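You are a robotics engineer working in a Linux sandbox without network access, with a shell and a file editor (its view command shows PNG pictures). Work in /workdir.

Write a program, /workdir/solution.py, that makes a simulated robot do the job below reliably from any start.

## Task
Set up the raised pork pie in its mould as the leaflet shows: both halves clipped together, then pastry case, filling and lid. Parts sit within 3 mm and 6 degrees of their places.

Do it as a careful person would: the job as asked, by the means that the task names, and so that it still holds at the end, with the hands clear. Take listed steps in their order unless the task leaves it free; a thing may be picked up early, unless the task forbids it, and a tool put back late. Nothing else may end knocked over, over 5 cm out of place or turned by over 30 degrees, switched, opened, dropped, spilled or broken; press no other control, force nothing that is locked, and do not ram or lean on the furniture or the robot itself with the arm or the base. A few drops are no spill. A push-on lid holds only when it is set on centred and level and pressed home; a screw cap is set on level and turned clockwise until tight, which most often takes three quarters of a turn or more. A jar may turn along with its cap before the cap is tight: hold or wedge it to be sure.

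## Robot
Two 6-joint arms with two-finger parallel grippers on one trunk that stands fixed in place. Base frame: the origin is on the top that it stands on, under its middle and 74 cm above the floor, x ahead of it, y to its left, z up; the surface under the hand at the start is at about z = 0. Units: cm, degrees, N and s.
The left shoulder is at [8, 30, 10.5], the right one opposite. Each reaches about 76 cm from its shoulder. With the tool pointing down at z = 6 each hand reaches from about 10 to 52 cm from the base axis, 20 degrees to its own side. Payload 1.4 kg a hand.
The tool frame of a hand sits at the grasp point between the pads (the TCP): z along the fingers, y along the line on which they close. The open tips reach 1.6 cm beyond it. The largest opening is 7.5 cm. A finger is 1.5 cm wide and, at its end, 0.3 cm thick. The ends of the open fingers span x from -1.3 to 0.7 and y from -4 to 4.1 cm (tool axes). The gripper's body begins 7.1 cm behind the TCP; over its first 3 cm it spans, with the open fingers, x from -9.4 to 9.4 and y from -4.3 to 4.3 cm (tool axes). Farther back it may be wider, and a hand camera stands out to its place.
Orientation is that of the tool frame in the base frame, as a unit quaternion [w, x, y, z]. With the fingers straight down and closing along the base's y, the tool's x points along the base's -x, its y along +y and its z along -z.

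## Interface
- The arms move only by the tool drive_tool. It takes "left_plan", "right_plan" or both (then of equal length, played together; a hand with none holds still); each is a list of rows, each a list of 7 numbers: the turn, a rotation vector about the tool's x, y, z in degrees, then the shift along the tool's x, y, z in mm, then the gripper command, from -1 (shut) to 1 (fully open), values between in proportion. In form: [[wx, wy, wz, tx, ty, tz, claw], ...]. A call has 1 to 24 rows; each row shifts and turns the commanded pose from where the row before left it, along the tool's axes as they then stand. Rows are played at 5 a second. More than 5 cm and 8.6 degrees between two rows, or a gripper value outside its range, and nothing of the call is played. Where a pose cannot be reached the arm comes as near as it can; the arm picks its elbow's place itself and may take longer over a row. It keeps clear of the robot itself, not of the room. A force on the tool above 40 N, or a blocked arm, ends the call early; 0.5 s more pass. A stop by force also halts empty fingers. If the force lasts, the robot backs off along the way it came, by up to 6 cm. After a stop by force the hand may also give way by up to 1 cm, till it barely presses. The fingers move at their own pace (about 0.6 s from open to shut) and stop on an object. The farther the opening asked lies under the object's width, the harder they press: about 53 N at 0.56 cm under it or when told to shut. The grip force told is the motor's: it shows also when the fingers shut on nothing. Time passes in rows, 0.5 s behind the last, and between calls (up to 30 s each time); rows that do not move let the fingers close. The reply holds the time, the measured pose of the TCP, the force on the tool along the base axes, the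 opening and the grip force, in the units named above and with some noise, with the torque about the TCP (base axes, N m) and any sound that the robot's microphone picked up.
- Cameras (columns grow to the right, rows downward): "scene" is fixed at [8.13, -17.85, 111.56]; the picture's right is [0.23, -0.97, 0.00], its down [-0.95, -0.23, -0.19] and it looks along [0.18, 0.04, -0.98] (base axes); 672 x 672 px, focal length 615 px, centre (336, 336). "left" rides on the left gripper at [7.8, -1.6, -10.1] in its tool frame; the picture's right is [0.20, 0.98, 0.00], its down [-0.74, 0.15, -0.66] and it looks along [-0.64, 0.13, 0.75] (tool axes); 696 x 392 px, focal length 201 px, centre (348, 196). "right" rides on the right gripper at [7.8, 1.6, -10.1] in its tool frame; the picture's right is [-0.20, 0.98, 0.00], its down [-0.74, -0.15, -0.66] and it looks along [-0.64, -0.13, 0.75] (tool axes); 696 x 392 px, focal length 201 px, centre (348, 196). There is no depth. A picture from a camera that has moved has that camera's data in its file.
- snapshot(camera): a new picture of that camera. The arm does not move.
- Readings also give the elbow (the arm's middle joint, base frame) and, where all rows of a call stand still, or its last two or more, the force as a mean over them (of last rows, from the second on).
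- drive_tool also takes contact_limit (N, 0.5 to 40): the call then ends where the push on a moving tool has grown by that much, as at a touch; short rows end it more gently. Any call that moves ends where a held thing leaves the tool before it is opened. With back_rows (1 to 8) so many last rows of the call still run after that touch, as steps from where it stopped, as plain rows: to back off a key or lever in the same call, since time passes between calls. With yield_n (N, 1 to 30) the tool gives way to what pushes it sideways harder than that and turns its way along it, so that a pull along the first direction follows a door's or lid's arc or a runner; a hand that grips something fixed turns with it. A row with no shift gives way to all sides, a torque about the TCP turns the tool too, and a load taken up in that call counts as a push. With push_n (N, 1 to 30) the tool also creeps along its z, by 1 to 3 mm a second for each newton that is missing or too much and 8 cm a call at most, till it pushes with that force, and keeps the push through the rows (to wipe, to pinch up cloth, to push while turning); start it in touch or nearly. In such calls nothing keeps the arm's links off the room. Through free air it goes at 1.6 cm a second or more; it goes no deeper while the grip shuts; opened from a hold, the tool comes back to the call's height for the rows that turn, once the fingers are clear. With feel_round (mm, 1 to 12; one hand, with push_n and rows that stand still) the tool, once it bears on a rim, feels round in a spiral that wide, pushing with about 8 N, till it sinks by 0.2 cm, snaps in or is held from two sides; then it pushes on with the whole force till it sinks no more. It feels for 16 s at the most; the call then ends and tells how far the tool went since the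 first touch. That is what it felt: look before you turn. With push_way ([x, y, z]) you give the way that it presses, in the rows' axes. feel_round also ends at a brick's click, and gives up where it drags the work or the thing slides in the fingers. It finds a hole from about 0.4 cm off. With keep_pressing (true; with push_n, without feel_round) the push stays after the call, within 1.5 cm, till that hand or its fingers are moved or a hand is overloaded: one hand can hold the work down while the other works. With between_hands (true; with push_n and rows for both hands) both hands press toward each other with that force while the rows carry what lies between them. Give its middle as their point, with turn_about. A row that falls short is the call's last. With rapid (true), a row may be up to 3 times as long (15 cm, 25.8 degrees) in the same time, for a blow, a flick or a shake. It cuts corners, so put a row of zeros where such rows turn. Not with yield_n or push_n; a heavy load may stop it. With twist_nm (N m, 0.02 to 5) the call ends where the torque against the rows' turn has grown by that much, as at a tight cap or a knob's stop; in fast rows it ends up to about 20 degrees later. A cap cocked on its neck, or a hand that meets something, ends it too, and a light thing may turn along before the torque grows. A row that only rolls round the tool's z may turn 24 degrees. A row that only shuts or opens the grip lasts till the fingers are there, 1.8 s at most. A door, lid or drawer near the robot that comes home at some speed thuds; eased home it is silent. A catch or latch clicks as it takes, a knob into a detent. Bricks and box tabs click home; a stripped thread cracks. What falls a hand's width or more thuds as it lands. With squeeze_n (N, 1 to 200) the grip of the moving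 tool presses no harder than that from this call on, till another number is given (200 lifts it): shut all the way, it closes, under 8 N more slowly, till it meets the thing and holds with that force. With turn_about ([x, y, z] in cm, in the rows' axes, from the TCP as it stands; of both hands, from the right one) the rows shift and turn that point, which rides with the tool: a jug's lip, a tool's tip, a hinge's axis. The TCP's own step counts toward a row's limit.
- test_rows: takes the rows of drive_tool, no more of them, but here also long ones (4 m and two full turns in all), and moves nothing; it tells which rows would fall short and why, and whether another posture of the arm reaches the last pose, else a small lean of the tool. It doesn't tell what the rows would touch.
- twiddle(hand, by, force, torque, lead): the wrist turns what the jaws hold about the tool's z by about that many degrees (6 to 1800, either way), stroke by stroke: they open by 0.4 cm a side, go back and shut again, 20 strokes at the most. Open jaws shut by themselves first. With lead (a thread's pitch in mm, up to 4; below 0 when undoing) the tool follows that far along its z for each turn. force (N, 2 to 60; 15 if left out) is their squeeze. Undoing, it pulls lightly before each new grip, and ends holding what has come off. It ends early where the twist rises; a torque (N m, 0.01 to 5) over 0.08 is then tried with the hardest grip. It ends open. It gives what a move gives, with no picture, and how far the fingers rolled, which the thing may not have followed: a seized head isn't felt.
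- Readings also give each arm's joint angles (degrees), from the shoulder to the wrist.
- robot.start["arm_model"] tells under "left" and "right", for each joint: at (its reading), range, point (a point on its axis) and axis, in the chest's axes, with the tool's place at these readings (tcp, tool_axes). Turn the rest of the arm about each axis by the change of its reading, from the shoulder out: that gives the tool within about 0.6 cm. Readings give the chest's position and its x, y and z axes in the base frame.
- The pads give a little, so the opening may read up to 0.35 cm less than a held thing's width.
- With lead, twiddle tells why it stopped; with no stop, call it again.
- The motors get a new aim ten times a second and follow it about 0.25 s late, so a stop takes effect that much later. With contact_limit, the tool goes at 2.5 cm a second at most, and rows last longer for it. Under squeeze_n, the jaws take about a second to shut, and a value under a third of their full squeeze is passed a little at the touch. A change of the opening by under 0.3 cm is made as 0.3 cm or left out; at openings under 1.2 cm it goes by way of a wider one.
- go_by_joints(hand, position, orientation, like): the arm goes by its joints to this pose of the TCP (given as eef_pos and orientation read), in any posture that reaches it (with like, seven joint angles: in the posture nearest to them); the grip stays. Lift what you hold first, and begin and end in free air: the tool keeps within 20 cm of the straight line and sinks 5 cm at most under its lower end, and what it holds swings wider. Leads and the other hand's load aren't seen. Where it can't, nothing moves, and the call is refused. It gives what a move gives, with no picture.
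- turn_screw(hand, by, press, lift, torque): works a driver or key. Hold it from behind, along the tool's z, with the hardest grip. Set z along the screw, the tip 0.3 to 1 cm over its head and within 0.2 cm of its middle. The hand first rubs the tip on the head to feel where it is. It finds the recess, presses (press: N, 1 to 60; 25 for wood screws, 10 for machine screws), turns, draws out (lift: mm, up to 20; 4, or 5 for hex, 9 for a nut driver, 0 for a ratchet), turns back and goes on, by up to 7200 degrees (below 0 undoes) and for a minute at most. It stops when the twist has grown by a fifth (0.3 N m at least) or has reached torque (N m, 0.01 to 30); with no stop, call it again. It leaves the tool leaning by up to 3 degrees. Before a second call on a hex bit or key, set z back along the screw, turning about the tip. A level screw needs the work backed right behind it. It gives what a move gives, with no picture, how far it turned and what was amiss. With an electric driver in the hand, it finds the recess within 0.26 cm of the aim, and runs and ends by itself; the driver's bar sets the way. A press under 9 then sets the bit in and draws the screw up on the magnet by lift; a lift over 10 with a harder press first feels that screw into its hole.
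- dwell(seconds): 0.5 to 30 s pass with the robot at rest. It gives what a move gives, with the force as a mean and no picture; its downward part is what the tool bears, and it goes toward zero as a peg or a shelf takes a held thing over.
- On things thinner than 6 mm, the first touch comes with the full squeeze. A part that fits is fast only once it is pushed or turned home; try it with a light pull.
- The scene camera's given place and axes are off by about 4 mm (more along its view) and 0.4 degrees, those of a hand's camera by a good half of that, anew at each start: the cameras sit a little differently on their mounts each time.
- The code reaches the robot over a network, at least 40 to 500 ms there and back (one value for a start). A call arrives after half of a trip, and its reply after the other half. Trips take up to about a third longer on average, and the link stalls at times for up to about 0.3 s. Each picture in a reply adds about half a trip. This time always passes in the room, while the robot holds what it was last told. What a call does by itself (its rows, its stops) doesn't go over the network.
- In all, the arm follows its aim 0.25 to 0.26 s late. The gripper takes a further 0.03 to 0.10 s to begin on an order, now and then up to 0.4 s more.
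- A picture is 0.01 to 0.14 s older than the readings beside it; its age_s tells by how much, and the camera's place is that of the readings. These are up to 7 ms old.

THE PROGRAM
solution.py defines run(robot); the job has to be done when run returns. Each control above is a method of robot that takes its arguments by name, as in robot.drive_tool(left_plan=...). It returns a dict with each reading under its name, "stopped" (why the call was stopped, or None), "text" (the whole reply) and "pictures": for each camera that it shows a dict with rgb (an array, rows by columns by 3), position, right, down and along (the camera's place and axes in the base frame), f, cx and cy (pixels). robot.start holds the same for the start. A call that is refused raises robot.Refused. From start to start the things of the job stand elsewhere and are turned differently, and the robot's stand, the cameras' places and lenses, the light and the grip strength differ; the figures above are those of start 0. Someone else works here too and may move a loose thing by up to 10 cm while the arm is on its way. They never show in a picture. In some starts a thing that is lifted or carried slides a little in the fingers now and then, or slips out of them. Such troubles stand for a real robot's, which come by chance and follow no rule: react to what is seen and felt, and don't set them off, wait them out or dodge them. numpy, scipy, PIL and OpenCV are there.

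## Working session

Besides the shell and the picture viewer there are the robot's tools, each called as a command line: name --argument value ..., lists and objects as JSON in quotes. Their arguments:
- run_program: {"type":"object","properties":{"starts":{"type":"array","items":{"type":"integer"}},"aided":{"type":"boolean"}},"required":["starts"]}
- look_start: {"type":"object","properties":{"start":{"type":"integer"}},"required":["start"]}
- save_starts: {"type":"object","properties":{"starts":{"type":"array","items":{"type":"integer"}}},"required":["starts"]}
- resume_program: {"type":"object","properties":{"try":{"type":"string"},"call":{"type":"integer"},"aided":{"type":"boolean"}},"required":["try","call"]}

Start 0 reads:
clock: 0.0
left_eef_pos: [39.71, 29.57, 11.29]
left_orientation: [-0.008, -0.001, 1.0, -0.004]
left_force: [-0.2, 0.2, 0.1]
left_wrist_torque: [0.03, 0.02, 0.01]
left_gripper_width: 7.49
left_grasp_force: 0.0
left_joint angles: [0.5, 25.3, 0.0, 76.4, 79.2, 89.6, 0.6]
left_elbow: [19.3, 29.91, 34.39]
right_eef_pos: [18.82, -62.92, 11.63]
right_orientation: [-0.004, 0.003, 1.0, -0.005]
right_force: [-0.1, 0.6, -0.1]
right_wrist_torque: [0.02, 0.01, 0.02]
right_gripper_width: 7.49
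right_grasp_force: 0.1
right_joint angles: [-62.1, 21.8, 0.0, 80.6, 77.3, 90.6, -61.8]
right_elbow: [11.5, -40.4, 35.0]
chest position: [0.01, -0.0, 10.51]
chest axes: [[1.0, 0.0, 0.0], [0.0, 1.0, 0.0], [0.0, 0.0, 1.0]]
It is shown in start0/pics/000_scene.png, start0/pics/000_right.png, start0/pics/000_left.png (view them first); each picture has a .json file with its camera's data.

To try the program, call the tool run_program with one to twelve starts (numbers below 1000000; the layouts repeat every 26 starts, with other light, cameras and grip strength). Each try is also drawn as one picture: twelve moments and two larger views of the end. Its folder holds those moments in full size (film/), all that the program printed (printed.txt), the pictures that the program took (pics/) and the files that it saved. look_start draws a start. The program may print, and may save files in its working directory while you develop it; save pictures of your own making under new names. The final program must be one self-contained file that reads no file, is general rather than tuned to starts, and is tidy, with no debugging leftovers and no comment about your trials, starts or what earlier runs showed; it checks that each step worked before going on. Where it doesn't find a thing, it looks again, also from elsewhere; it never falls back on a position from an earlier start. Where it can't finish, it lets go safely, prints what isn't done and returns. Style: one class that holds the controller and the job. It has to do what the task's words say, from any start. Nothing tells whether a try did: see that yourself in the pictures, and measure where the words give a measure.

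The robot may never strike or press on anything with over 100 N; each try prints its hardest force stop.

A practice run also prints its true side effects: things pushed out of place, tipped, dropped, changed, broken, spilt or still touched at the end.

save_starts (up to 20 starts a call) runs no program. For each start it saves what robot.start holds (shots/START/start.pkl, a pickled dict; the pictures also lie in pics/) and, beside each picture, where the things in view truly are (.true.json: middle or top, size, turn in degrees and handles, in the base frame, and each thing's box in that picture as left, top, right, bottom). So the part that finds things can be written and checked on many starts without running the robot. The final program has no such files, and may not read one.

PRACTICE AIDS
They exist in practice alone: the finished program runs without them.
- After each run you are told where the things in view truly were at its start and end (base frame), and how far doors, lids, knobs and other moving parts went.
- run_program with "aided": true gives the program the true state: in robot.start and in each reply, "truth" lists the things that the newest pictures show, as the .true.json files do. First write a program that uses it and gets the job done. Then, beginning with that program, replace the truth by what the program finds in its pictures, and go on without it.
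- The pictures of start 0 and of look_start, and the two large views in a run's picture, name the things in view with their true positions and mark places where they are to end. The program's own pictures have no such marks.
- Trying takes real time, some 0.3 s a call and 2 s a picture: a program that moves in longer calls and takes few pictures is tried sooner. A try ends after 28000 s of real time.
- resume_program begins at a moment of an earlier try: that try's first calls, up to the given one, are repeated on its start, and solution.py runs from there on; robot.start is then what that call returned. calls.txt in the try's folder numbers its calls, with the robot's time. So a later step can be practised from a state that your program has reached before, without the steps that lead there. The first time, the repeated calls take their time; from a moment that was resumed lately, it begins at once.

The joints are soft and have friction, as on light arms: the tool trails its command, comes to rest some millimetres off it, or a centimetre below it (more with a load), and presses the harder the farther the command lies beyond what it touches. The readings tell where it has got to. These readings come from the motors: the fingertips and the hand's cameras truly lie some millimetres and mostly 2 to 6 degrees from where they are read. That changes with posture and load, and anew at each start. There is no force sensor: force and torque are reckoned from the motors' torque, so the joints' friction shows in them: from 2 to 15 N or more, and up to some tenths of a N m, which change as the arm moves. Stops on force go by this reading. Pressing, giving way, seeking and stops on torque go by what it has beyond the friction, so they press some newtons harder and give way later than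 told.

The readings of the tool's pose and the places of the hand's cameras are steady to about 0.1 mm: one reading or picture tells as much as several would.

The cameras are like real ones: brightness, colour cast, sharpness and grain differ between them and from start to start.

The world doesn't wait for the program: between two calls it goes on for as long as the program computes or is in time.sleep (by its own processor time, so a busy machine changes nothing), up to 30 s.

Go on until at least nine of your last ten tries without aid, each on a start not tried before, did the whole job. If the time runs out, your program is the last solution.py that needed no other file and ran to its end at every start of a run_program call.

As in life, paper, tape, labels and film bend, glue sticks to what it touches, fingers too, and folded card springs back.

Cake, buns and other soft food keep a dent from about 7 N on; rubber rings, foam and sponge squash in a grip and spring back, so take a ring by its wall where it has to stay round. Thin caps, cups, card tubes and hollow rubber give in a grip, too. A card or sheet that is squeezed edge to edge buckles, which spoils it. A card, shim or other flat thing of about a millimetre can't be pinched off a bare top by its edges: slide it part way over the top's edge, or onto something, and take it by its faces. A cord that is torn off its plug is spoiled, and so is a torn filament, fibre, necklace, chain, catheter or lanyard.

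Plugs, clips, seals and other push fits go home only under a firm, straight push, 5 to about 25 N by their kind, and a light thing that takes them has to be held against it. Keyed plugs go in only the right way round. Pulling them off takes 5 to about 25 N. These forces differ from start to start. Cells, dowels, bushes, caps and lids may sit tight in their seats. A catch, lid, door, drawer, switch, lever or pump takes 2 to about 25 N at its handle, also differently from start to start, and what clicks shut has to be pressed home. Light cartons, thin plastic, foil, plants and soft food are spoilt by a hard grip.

```bash
cd /workdir; ls -laR . | head -50; cat start0/pics/*.json; nproc; free -g; python3 -c "import numpy, scipy, cv2, PIL; print(numpy.__version__, scipy.__version__, cv2.__version__, PIL.__version__)"; python3 --version; pip list 2>/dev/null
```

```text
.:
total 16
drwxr-xr-x  4 agent agent 4096 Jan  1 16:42 .
drwxr-xr-x 22 root  root  4096 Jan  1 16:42 ..
drwxr-xr-x  2 agent agent 4096 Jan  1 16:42 pics
drwxr-xr-x  3 agent agent 4096 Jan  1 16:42 start0

./pics:
total 8
drwxr-xr-x 2 agent agent 4096 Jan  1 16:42 .
drwxr-xr-x 4 agent agent 4096 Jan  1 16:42 ..

./start0:
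total 12
drwxr-xr-x 3 agent agent 4096 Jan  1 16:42 .
drwxr-xr-x 4 agent agent 4096 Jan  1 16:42 ..
drwxr-xr-x 2 agent agent 4096 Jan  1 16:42 pics

./start0/pics:
total 1332
drwxr-xr-x 2 agent agent   4096 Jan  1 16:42 .
drwxr-xr-x 3 agent agent   4096 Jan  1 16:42 ..
-rw-r--r-- 1 agent agent    195 Jan  1  1970 000_left.json
-rw-r--r-- 1 agent agent 338413 Jan  1  1970 000_left.png
-rw-r--r-- 1 agent agent    195 Jan  1  1970 000_right.json
-rw-r--r-- 1 agent agent 373267 Jan  1  1970 000_right.png
-rw-r--r-- 1 agent agent    193 Jan  1  1970 000_scene.json
-rw-r--r-- 1 agent agent 623755 Jan  1  1970 000_scene.png
{"position": [32.09, 27.94, 21.49], "right": [-0.2052, 0.9787, -0.0027], "down": [0.7478, 0.1586, 0.6447], "along": [0.6314, 0.1303, -0.7645], "f": 201.2, "cx": 348.0, "cy": 196.0, "age_s": 0.02}{"position": [11.06, -61.16, 21.71], "right": [0.2086, 0.9779, -0.011], "down": [0.741, -0.1506, 0.6544], "along": [0.6383, -0.1447, -0.756], "f": 201.2, "cx": 348.0, "cy": 196.0, "age_s": 0.032}{"position": [8.13, -17.85, 111.56], "right": [0.2342, -0.9722, 0.0], "down": [-0.955, -0.23, -0.1875], "along": [0.1823, 0.0439, -0.9823], "f": 615.2, "cx": 336.0, "cy": 336.0, "age_s": 0.028}2
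               total        used        free      shared  buff/cache   available
Mem:               3           0           3           0           0           3
Swap:              0           0           0
2.3.5 1.16.1 4.12.0 12.3.0
Python 3.13.15
```

View /workdir/start0/pics/000_scene.png

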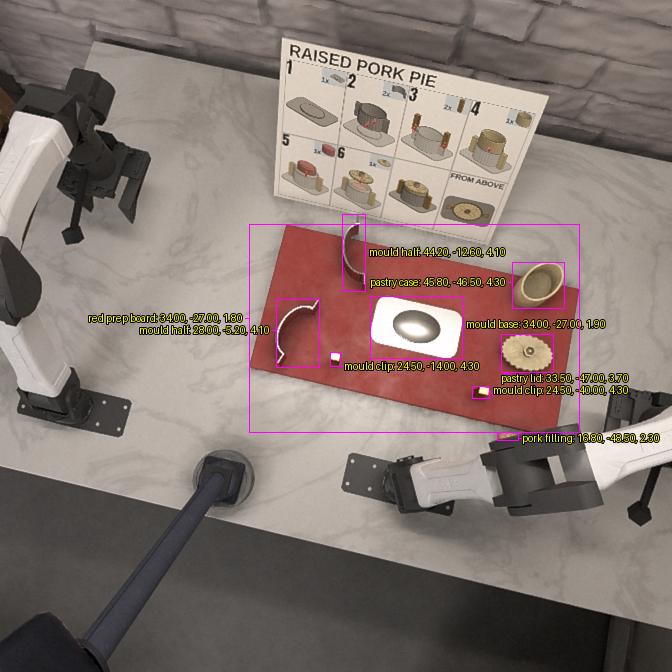

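View /workdir/start0/pics/000_right.png

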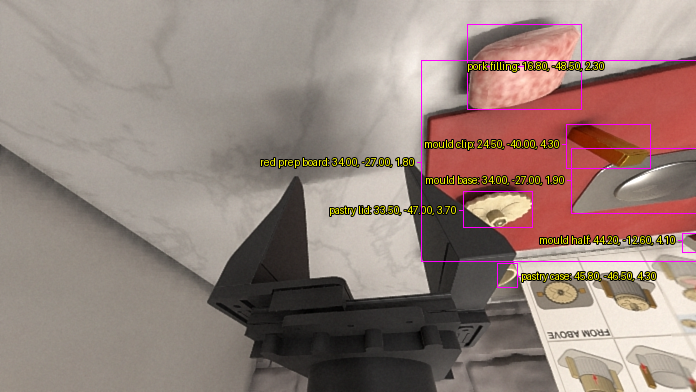

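View /workdir/start0/pics/000_left.png

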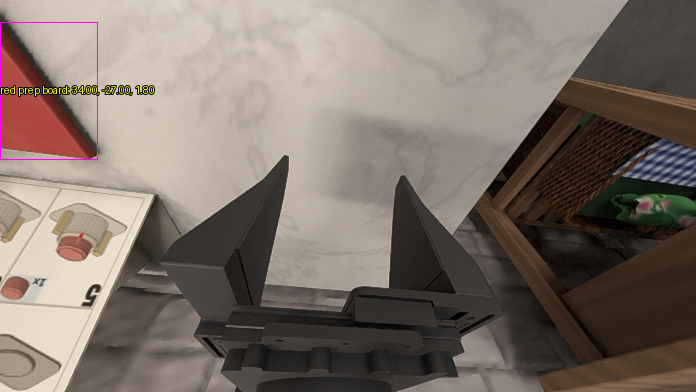

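save_starts --starts '[0,1,2,3,4,5,6,7,8,9,10,11,12,13,14,15,16,17,18,19]'

```text
shots/0: start.pkl, pics/000_scene.true.json, pics/000_right.true.json, pics/000_left.true.json
shots/1: start.pkl, pics/000_scene.true.json, pics/000_right.true.json, pics/000_left.true.json
shots/2: start.pkl, pics/000_scene.true.json, pics/000_right.true.json, pics/000_left.true.json
shots/3: start.pkl, pics/000_scene.true.json, pics/000_right.true.json, pics/000_left.true.json
shots/4: start.pkl, pics/000_scene.true.json, pics/000_right.true.json, pics/000_left.true.json
shots/5: start.pkl, pics/000_scene.true.json, pics/000_right.true.json, pics/000_left.true.json
shots/6: start.pkl, pics/000_scene.true.json, pics/000_right.true.json, pics/000_left.true.json
shots/7: start.pkl, pics/000_scene.true.json, pics/000_right.true.json, pics/000_left.true.json
shots/8: start.pkl, pics/000_scene.true.json, pics/000_right.true.json, pics/000_left.true.json
shots/9: start.pkl, pics/000_scene.true.json, pics/000_right.true.json, pics/000_left.true.json
shots/10: start.pkl, pics/000_scene.true.json, pics/000_right.true.json, pics/000_left.true.json
shots/11: start.pkl, pics/000_scene.true.json, pics/000_right.true.json, pics/000_left.true.json
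shots/12: start.pkl, pics/000_scene.true.json, pics/000_right.true.json, pics/000_left.true.json
shots/13: start.pkl, pics/000_scene.true.json, pics/000_right.true.json, pics/000_left.true.json
shots/14: start.pkl, pics/000_scene.true.json, pics/000_right.true.json, pics/000_left.true.json
shots/15: start.pkl, pics/000_scene.true.json, pics/000_right.true.json, pics/000_left.true.json
shots/16: start.pkl, pics/000_scene.true.json, pics/000_right.true.json, pics/000_left.true.json
shots/17: start.pkl, pics/000_scene.true.json, pics/000_right.true.json, pics/000_left.true.json
shots/18: start.pkl, pics/000_scene.true.json, pics/000_right.true.json, pics/000_left.true.json
shots/19: start.pkl, pics/000_scene.true.json, pics/000_right.true.json, pics/000_left.true.json
```

look_start --start 1

```text
clock: 0.0
left_eef_pos: [39.17, 29.56, 11.36]
left_orientation: [-0.018, -0.001, 1.0, -0.003]
left_force: [0.2, -0.1, 0.2]
left_wrist_torque: [0.01, 0.02, 0.02]
left_gripper_width: 7.5
left_grasp_force: 0.0
left_joint angles: [0.4, 25.2, 0.0, 76.7, 80.2, 89.5, 0.6]
left_elbow: [19.3, 29.9, 34.41]
right_eef_pos: [39.79, -29.53, 11.9]
right_orientation: [-0.014, 0.0, 1.0, 0.004]
right_force: [0.4, -0.5, 0.1]
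right_wrist_torque: [0.01, 0.0, 0.0]
right_gripper_width: 7.5
right_grasp_force: 0.1
right_joint angles: [0.5, 26.3, 0.0, 73.8, 81.6, 89.6, 0.5]
right_elbow: [19.7, -29.92, 34.2]
chest position: [0.01, -0.01, 10.5]
chest axes: [[1.0, 0.0, 0.0], [0.0, 1.0, 0.0], [0.0, 0.0, 1.0]]
pictures: runs/002_start1/pics/000_scene.png, runs/002_start1/pics/000_right.png, runs/002_start1/pics/000_left.png
```

```bash
cd /workdir; ls shots/0 shots/0/pics; cat shots/0/pics/000_scene.true.json; echo; python3 -c "
import pickle
d=pickle.load(open('shots/0/start.pkl','rb'))
for k,v in d.items():
    if k=='pictures':
        for c,p in v.items(): print(c,{a:(b if a!='rgb' else b.shape) for a,b in p.items()})
    else: print(k, repr(v))
"
python3 -c "
from PIL import Image
im=Image.open('shots/0/pics/000_scene.png')
im.crop((265,30,555,250)).resize((1450,1100),Image.LANCZOS).save('/tmp/a.png')
im.crop((240,200,600,450)).resize((1440,1000),Image.LANCZOS).save('/tmp/b.png')
"
```

```text
shots/0:
pics
start.pkl

shots/0/pics:
000_left.json
000_left.png
000_left.true.json
000_right.json
000_right.png
000_right.true.json
000_scene.json
000_scene.png
000_scene.true.json
{"time_s": 0.0, "things": [{"name": "mould half", "centre": [28.0, -5.2, 4.1], "size": [13.2, 3.3, 5.2], "yaw": -19.0, "tilt": 0, "foot_top_z": [1.5, 6.7], "box": [276, 299, 319, 367]}, {"name": "mould half", "centre": [44.2, -12.6, 4.1], "size": [13.2, 3.3, 5.2], "yaw": 18.0, "tilt": 0, "foot_top_z": [1.5, 6.7], "box": [342, 214, 365, 291]}, {"name": "mould clip", "centre": [24.5, -14.0, 4.3], "size": [1.6, 1.2, 5.6], "yaw": -90.0, "tilt": 0, "foot_top_z": [1.5, 7.1], "box": [330, 352, 340, 366]}, {"name": "mould clip", "centre": [24.5, -40.0, 4.3], "size": [1.6, 1.2, 5.6], "yaw": -90.0, "tilt": 0, "foot_top_z": [1.5, 7.1], "box":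 [472, 386, 489, 398]}, {"name": "pastry case", "centre": [45.8, -46.5, 4.3], "size": [8.8, 6.0, 5.6], "yaw": 142.0, "tilt": 0, "foot_top_z": [1.5, 7.1], "box": [512, 262, 564, 308]}, {"name": "pork filling", "centre": [16.8, -48.5, 2.3], "size": [7.4, 4.6, 4.1], "yaw": 92.0, "tilt": 90, "foot_top_z": [-0.4, 5.0], "box": [497, 432, 518, 440]}, {"name": "pastry lid", "centre": [33.5, -47.0, 3.7], "size": [9.2, 6.4, 2.8], "yaw": -90.0, "tilt": 0, "foot_top_z": [2.3, 5.1], "box": [501, 334, 553, 372]}, {"name": "mould base", "centre": [34.0, -27.0, 1.9], "size": [16.0, 9.0, 0.7], "yaw": -90.0, "tilt": 0, "foot_top_z": [1.5, 2.2], "box": [370, 296, 462, 358]}, {"name": "red prep board", "centre": [34.0, -27.0, 1.8], "size": [56.0, 28.0, 3.5], "yaw": -90.0, "tilt": 0, "foot_top_z": [0.0, 3.5], "box": [249, 224, 579, 432]}]}
stopped None
text 'clock: 0.0\nleft_eef_pos: [39.71, 29.57, 11.29]\nleft_orientation: [-0.008, -0.001, 1.0, -0.004]\nleft_force: [-0.2, 0.2, 0.1]\nleft_wrist_torque: [0.03, 0.02, 0.01]\nleft_gripper_width: 7.49\nleft_grasp_force: 0.0\nleft_joint angles: [0.5, 25.3, 0.0, 76.4, 79.2, 89.6, 0.6]\nleft_elbow: [19.3, 29.91, 34.39]\nright_eef_pos: [18.82, -62.92, 11.63]\nright_orientation: [-0.004, 0.003, 1.0, -0.005]\nright_force: [-0.1, 0.6, -0.1]\nright_wrist_torque: [0.02, 0.01, 0.02]\nright_gripper_width: 7.49\nright_grasp_force: 0.1\nright_joint angles: [-62.1, 21.8, 0.0, 80.6, 77.3, 90.6, -61.8]\nright_elbow: [11.5, -40.4, 35.0]\nchest position: [0.01, -0.0, 10.51]\nchest axes: [[1.0, 0.0, 0.0], [0.0, 1.0, 0.0], [0.0, 0.0, 1.0]]'
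clock 0.0
left_eef_pos [39.71, 29.57, 11.29]
left_orientation [-0.008, -0.001, 1.0, -0.004]
left_force [-0.2, 0.2, 0.1]
left_wrist_torque [0.03, 0.02, 0.01]
left_gripper_width 7.49
left_grasp_force 0.0
left_joint angles [0.5, 25.3, 0.0, 76.4, 79.2, 89.6, 0.6]
left_elbow [19.3, 29.91, 34.39]
right_eef_pos [18.82, -62.92, 11.63]
right_orientation [-0.004, 0.003, 1.0, -0.005]
right_force [-0.1, 0.6, -0.1]
right_wrist_torque [0.02, 0.01, 0.02]
right_gripper_width 7.49
right_grasp_force 0.1
right_joint angles [-62.1, 21.8, 0.0, 80.6, 77.3, 90.6, -61.8]
right_elbow [11.5, -40.4, 35.0]
chest position [0.01, -0.0, 10.51]
chest axes [[1.0, 0.0, 0.0], [0.0, 1.0, 0.0], [0.0, 0.0, 1.0]]
scene {'position': array([  8.13, -17.85, 111.56]), 'right': array([ 0.2342, -0.9722,  0.    ]), 'down': array([-0.955 , -0.23  , -0.1875]), 'along': array([ 0.1823,  0.0439, -0.9823]), 'f': 615.2, 'cx': 336.0, 'cy': 336.0, 'age_s': 0.028, 'rgb': (672, 672, 3)}
right {'position': array([ 11.06, -61.16,  21.71]), 'right': array([ 0.2086,  0.9779, -0.011 ]), 'down': array([ 0.741 , -0.1506,  0.6544]), 'along': array([ 0.6383, -0.1447, -0.756 ]), 'f': 201.2, 'cx': 348.0, 'cy': 196.0, 'age_s': 0.032, 'rgb': (392, 696, 3)}
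left {'position': array([32.09, 27.94, 21.49]), 'right': array([-0.2052,  0.9787, -0.0027]), 'down': array([0.7478, 0.1586, 0.6447]), 'along': array([ 0.6314,  0.1303, -0.7645]), 'f': 201.2, 'cx': 348.0, 'cy': 196.0, 'age_s': 0.02, 'rgb': (392, 696, 3)}
arm_model {'left': {'at': [0.49, 25.32, 0.0, 76.44, 79.17, 89.63, 0.58], 'range': [[-148.0, 173.0], [-88.0, 118.0], [0.0, 0.0], [2.0, 175.0], [-88.0, 88.0], [2.0, 178.0], [-118.0, 118.0]], 'point': [[6.0, 30.0, -4.09], [8.0, 29.98, 0.0], [8.0, 29.98, 0.0], [19.29, 29.88, 23.87], [44.5, 29.67, 24.75], [48.33, 29.64, 17.28], [44.32, 29.65, 13.82]], 'axis': [[0.0, 0.0, -1.0], [0.0085, 1.0, 0.0], [0.0, 0.0, 0.0], [0.0085, 1.0, 0.0], [0.0085, 1.0, 0.0], [0.9998, -0.0085, -0.0163], [0.0164, 0.0063, 0.9998]], 'slides': [False, False, False, False, False, False, False], 'tcp': [39.71, 29.56, 0.79], 'tool_axes': [[-0.9999, -0.0017, 0.0164], [-0.0018, 1.0, -0.0063], [-0.0164, -0.0063, -0.9998]]}, 'right': {'at': [-62.12, 21.8, 0.0, 80.56, 77.27, 90.62, -61.76], 'range': [[-148.0, 173.0], [-88.0, 118.0], [0.0, 0.0], [2.0, 175.0], [-88.0, 88.0], [2.0, 178.0], [-118.0, 118.0]], 'point': [[6.0, -30.0, -4.09], [6.94, -31.77, 0.0], [6.94, -31.77, 0.0], [11.52, -40.43, 24.51], [23.31, -62.73, 25.13], [25.18, -66.26, 17.76], [23.31, -62.81, 14.2]], 'axis': [[0.0, 0.0, 1.0], [0.884, 0.4676, 0.0], [0.0, 0.0, 0.0], [0.884, 0.4676, 0.0], [0.884, 0.4676, 0.0], [-0.4675, 0.884, -0.0064], [-0.0066, -0.0107, -0.9999]], 'slides': [False, False, False, False, False, False, False], 'tcp': [18.82, -62.92, 1.13], 'tool_axes': [[-1.0, 0.0064, 0.0065], [0.0063, 0.9999, -0.0107], [-0.0066, -0.0107, -0.9999]]}}
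```

View /tmp/a.png

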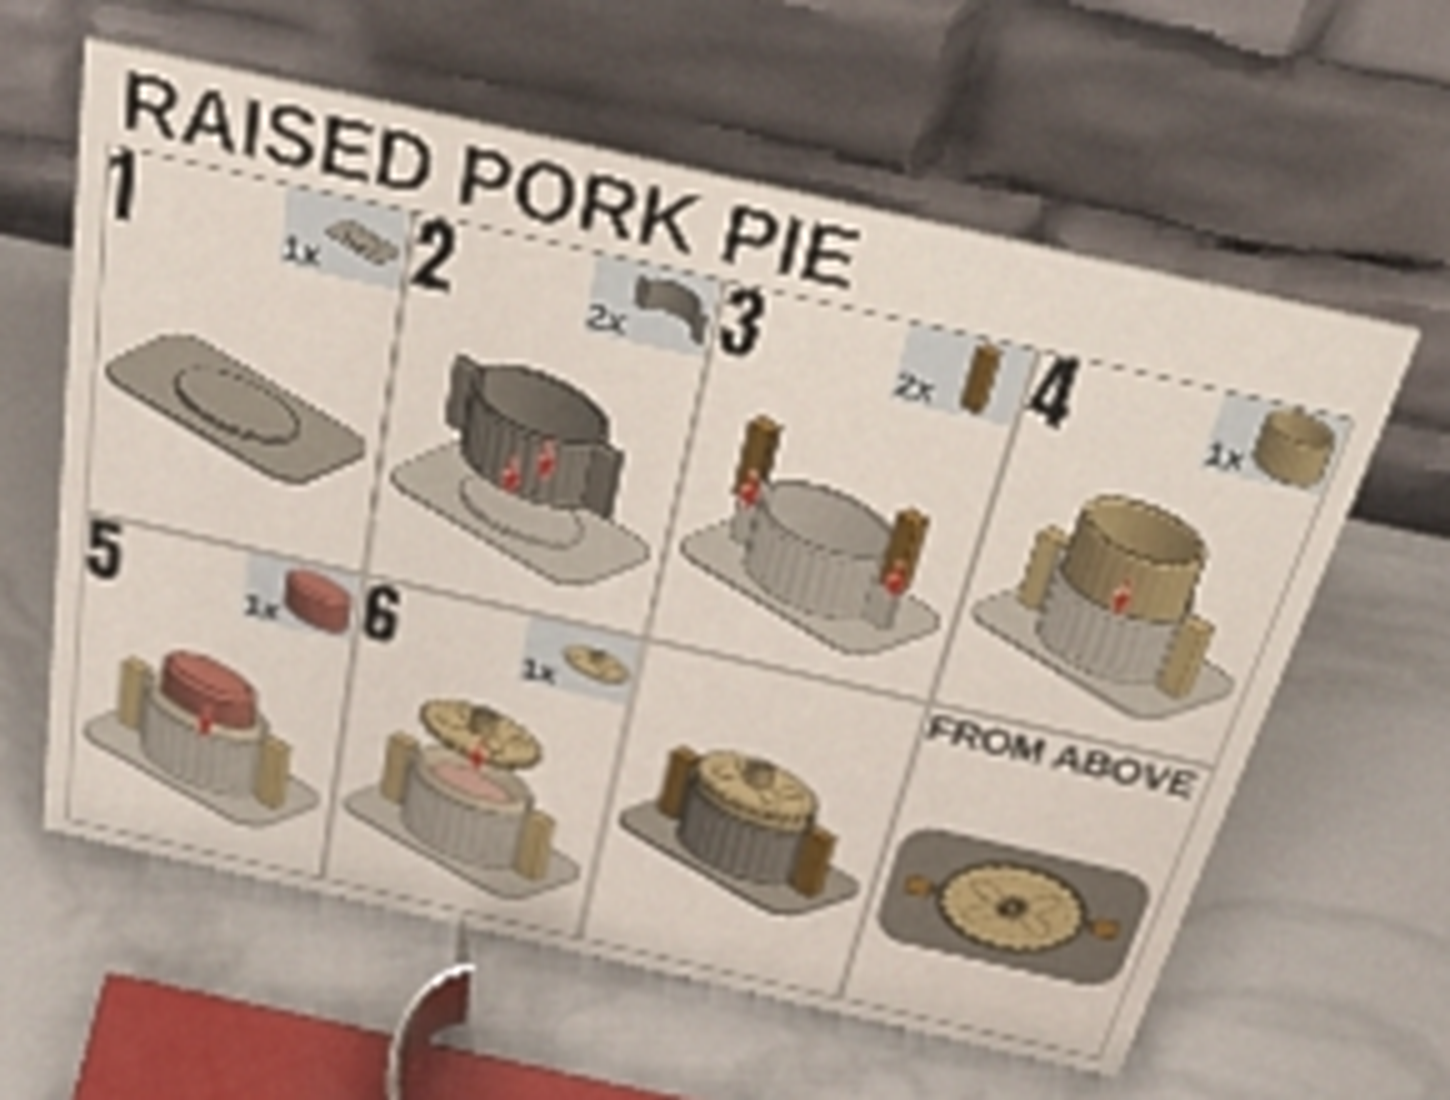

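View /tmp/b.png

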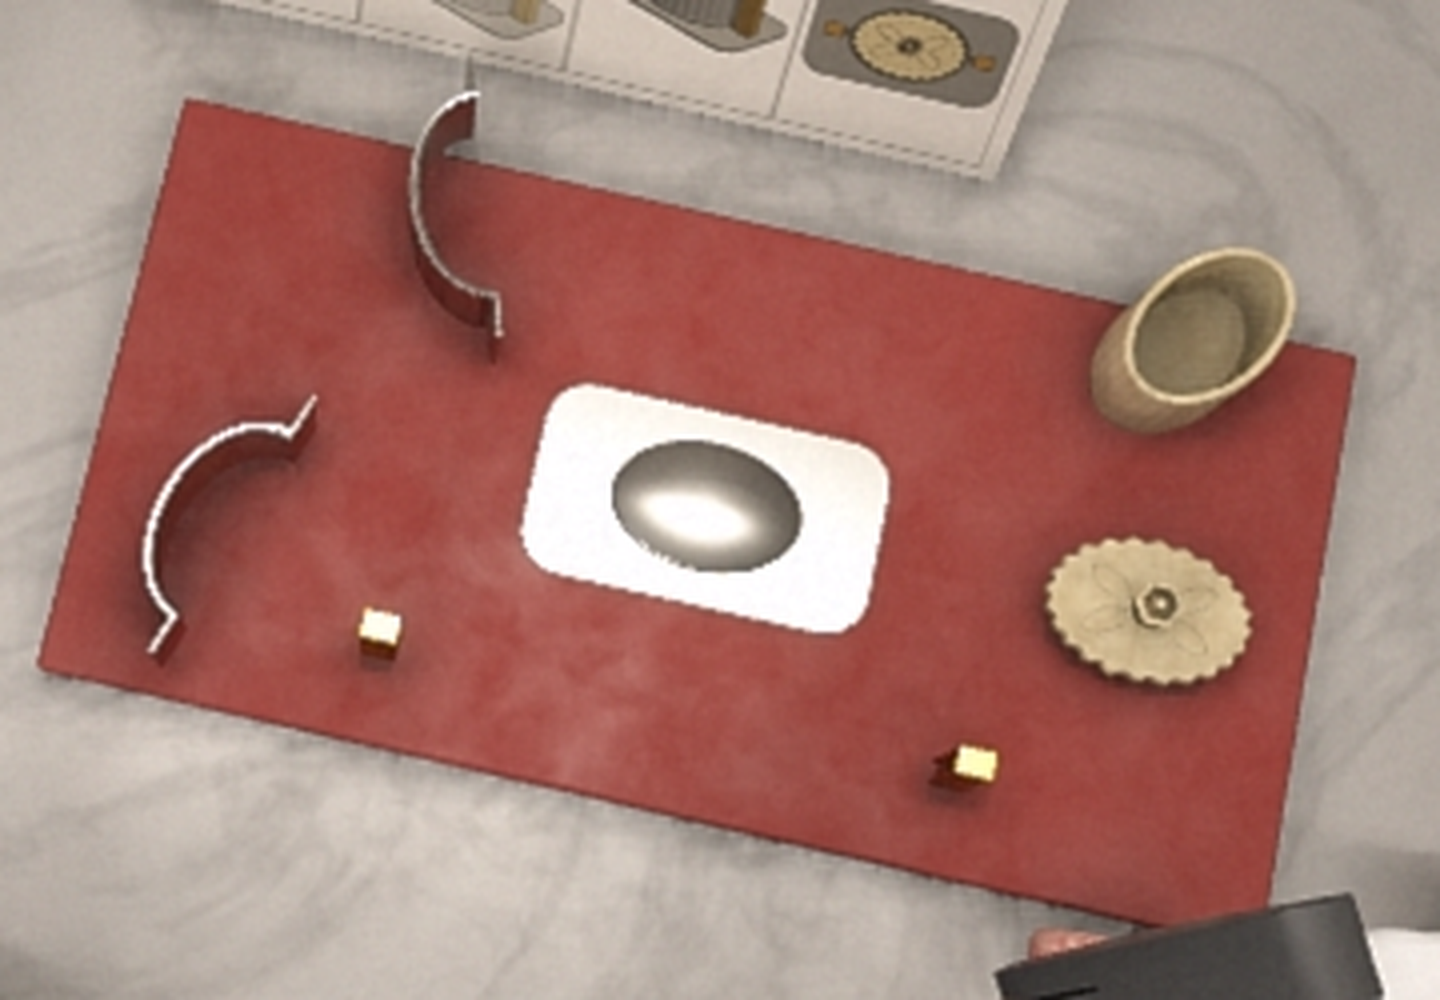

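View /workdir/runs/002_start1/pics/000_scene.png

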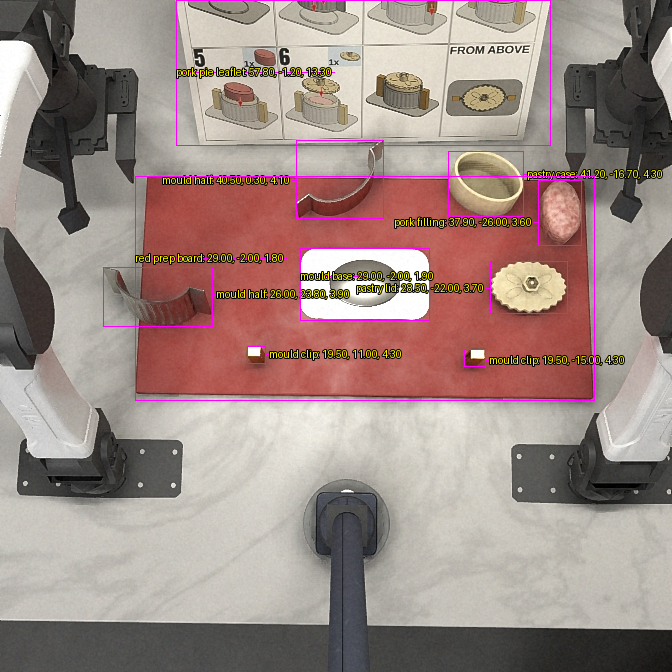

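save_starts --starts '[20,21,22,23,24,25,26,27,28,29,30,31,32,33,34,35,36,37,38,39]'

```text
shots/20: start.pkl, pics/000_scene.true.json, pics/000_right.true.json, pics/000_left.true.json
shots/21: start.pkl, pics/000_scene.true.json, pics/000_right.true.json, pics/000_left.true.json
shots/22: start.pkl, pics/000_scene.true.json, pics/000_right.true.json, pics/000_left.true.json
shots/23: start.pkl, pics/000_scene.true.json, pics/000_right.true.json, pics/000_left.true.json
shots/24: start.pkl, pics/000_scene.true.json, pics/000_right.true.json, pics/000_left.true.json
shots/25: start.pkl, pics/000_scene.true.json, pics/000_right.true.json, pics/000_left.true.json
shots/26: start.pkl, pics/000_scene.true.json, pics/000_right.true.json, pics/000_left.true.json
shots/27: start.pkl, pics/000_scene.true.json, pics/000_right.true.json, pics/000_left.true.json
shots/28: start.pkl, pics/000_scene.true.json, pics/000_right.true.json, pics/000_left.true.json
shots/29: start.pkl, pics/000_scene.true.json, pics/000_right.true.json, pics/000_left.true.json
shots/30: start.pkl, pics/000_scene.true.json, pics/000_right.true.json, pics/000_left.true.json
shots/31: start.pkl, pics/000_scene.true.json, pics/000_right.true.json, pics/000_left.true.json
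shots/32: start.pkl, pics/000_scene.true.json, pics/000_right.true.json, pics/000_left.true.json
shots/33: start.pkl, pics/000_scene.true.json, pics/000_right.true.json, pics/000_left.true.json
shots/34: start.pkl, pics/000_scene.true.json, pics/000_right.true.json, pics/000_left.true.json
shots/35: start.pkl, pics/000_scene.true.json, pics/000_right.true.json, pics/000_left.true.json
shots/36: start.pkl, pics/000_scene.true.json, pics/000_right.true.json, pics/000_left.true.json
shots/37: start.pkl, pics/000_scene.true.json, pics/000_right.true.json, pics/000_left.true.json
shots/38: start.pkl, pics/000_scene.true.json, pics/000_right.true.json, pics/000_left.true.json
shots/39: start.pkl, pics/000_scene.true.json, pics/000_right.true.json, pics/000_left.true.json
```

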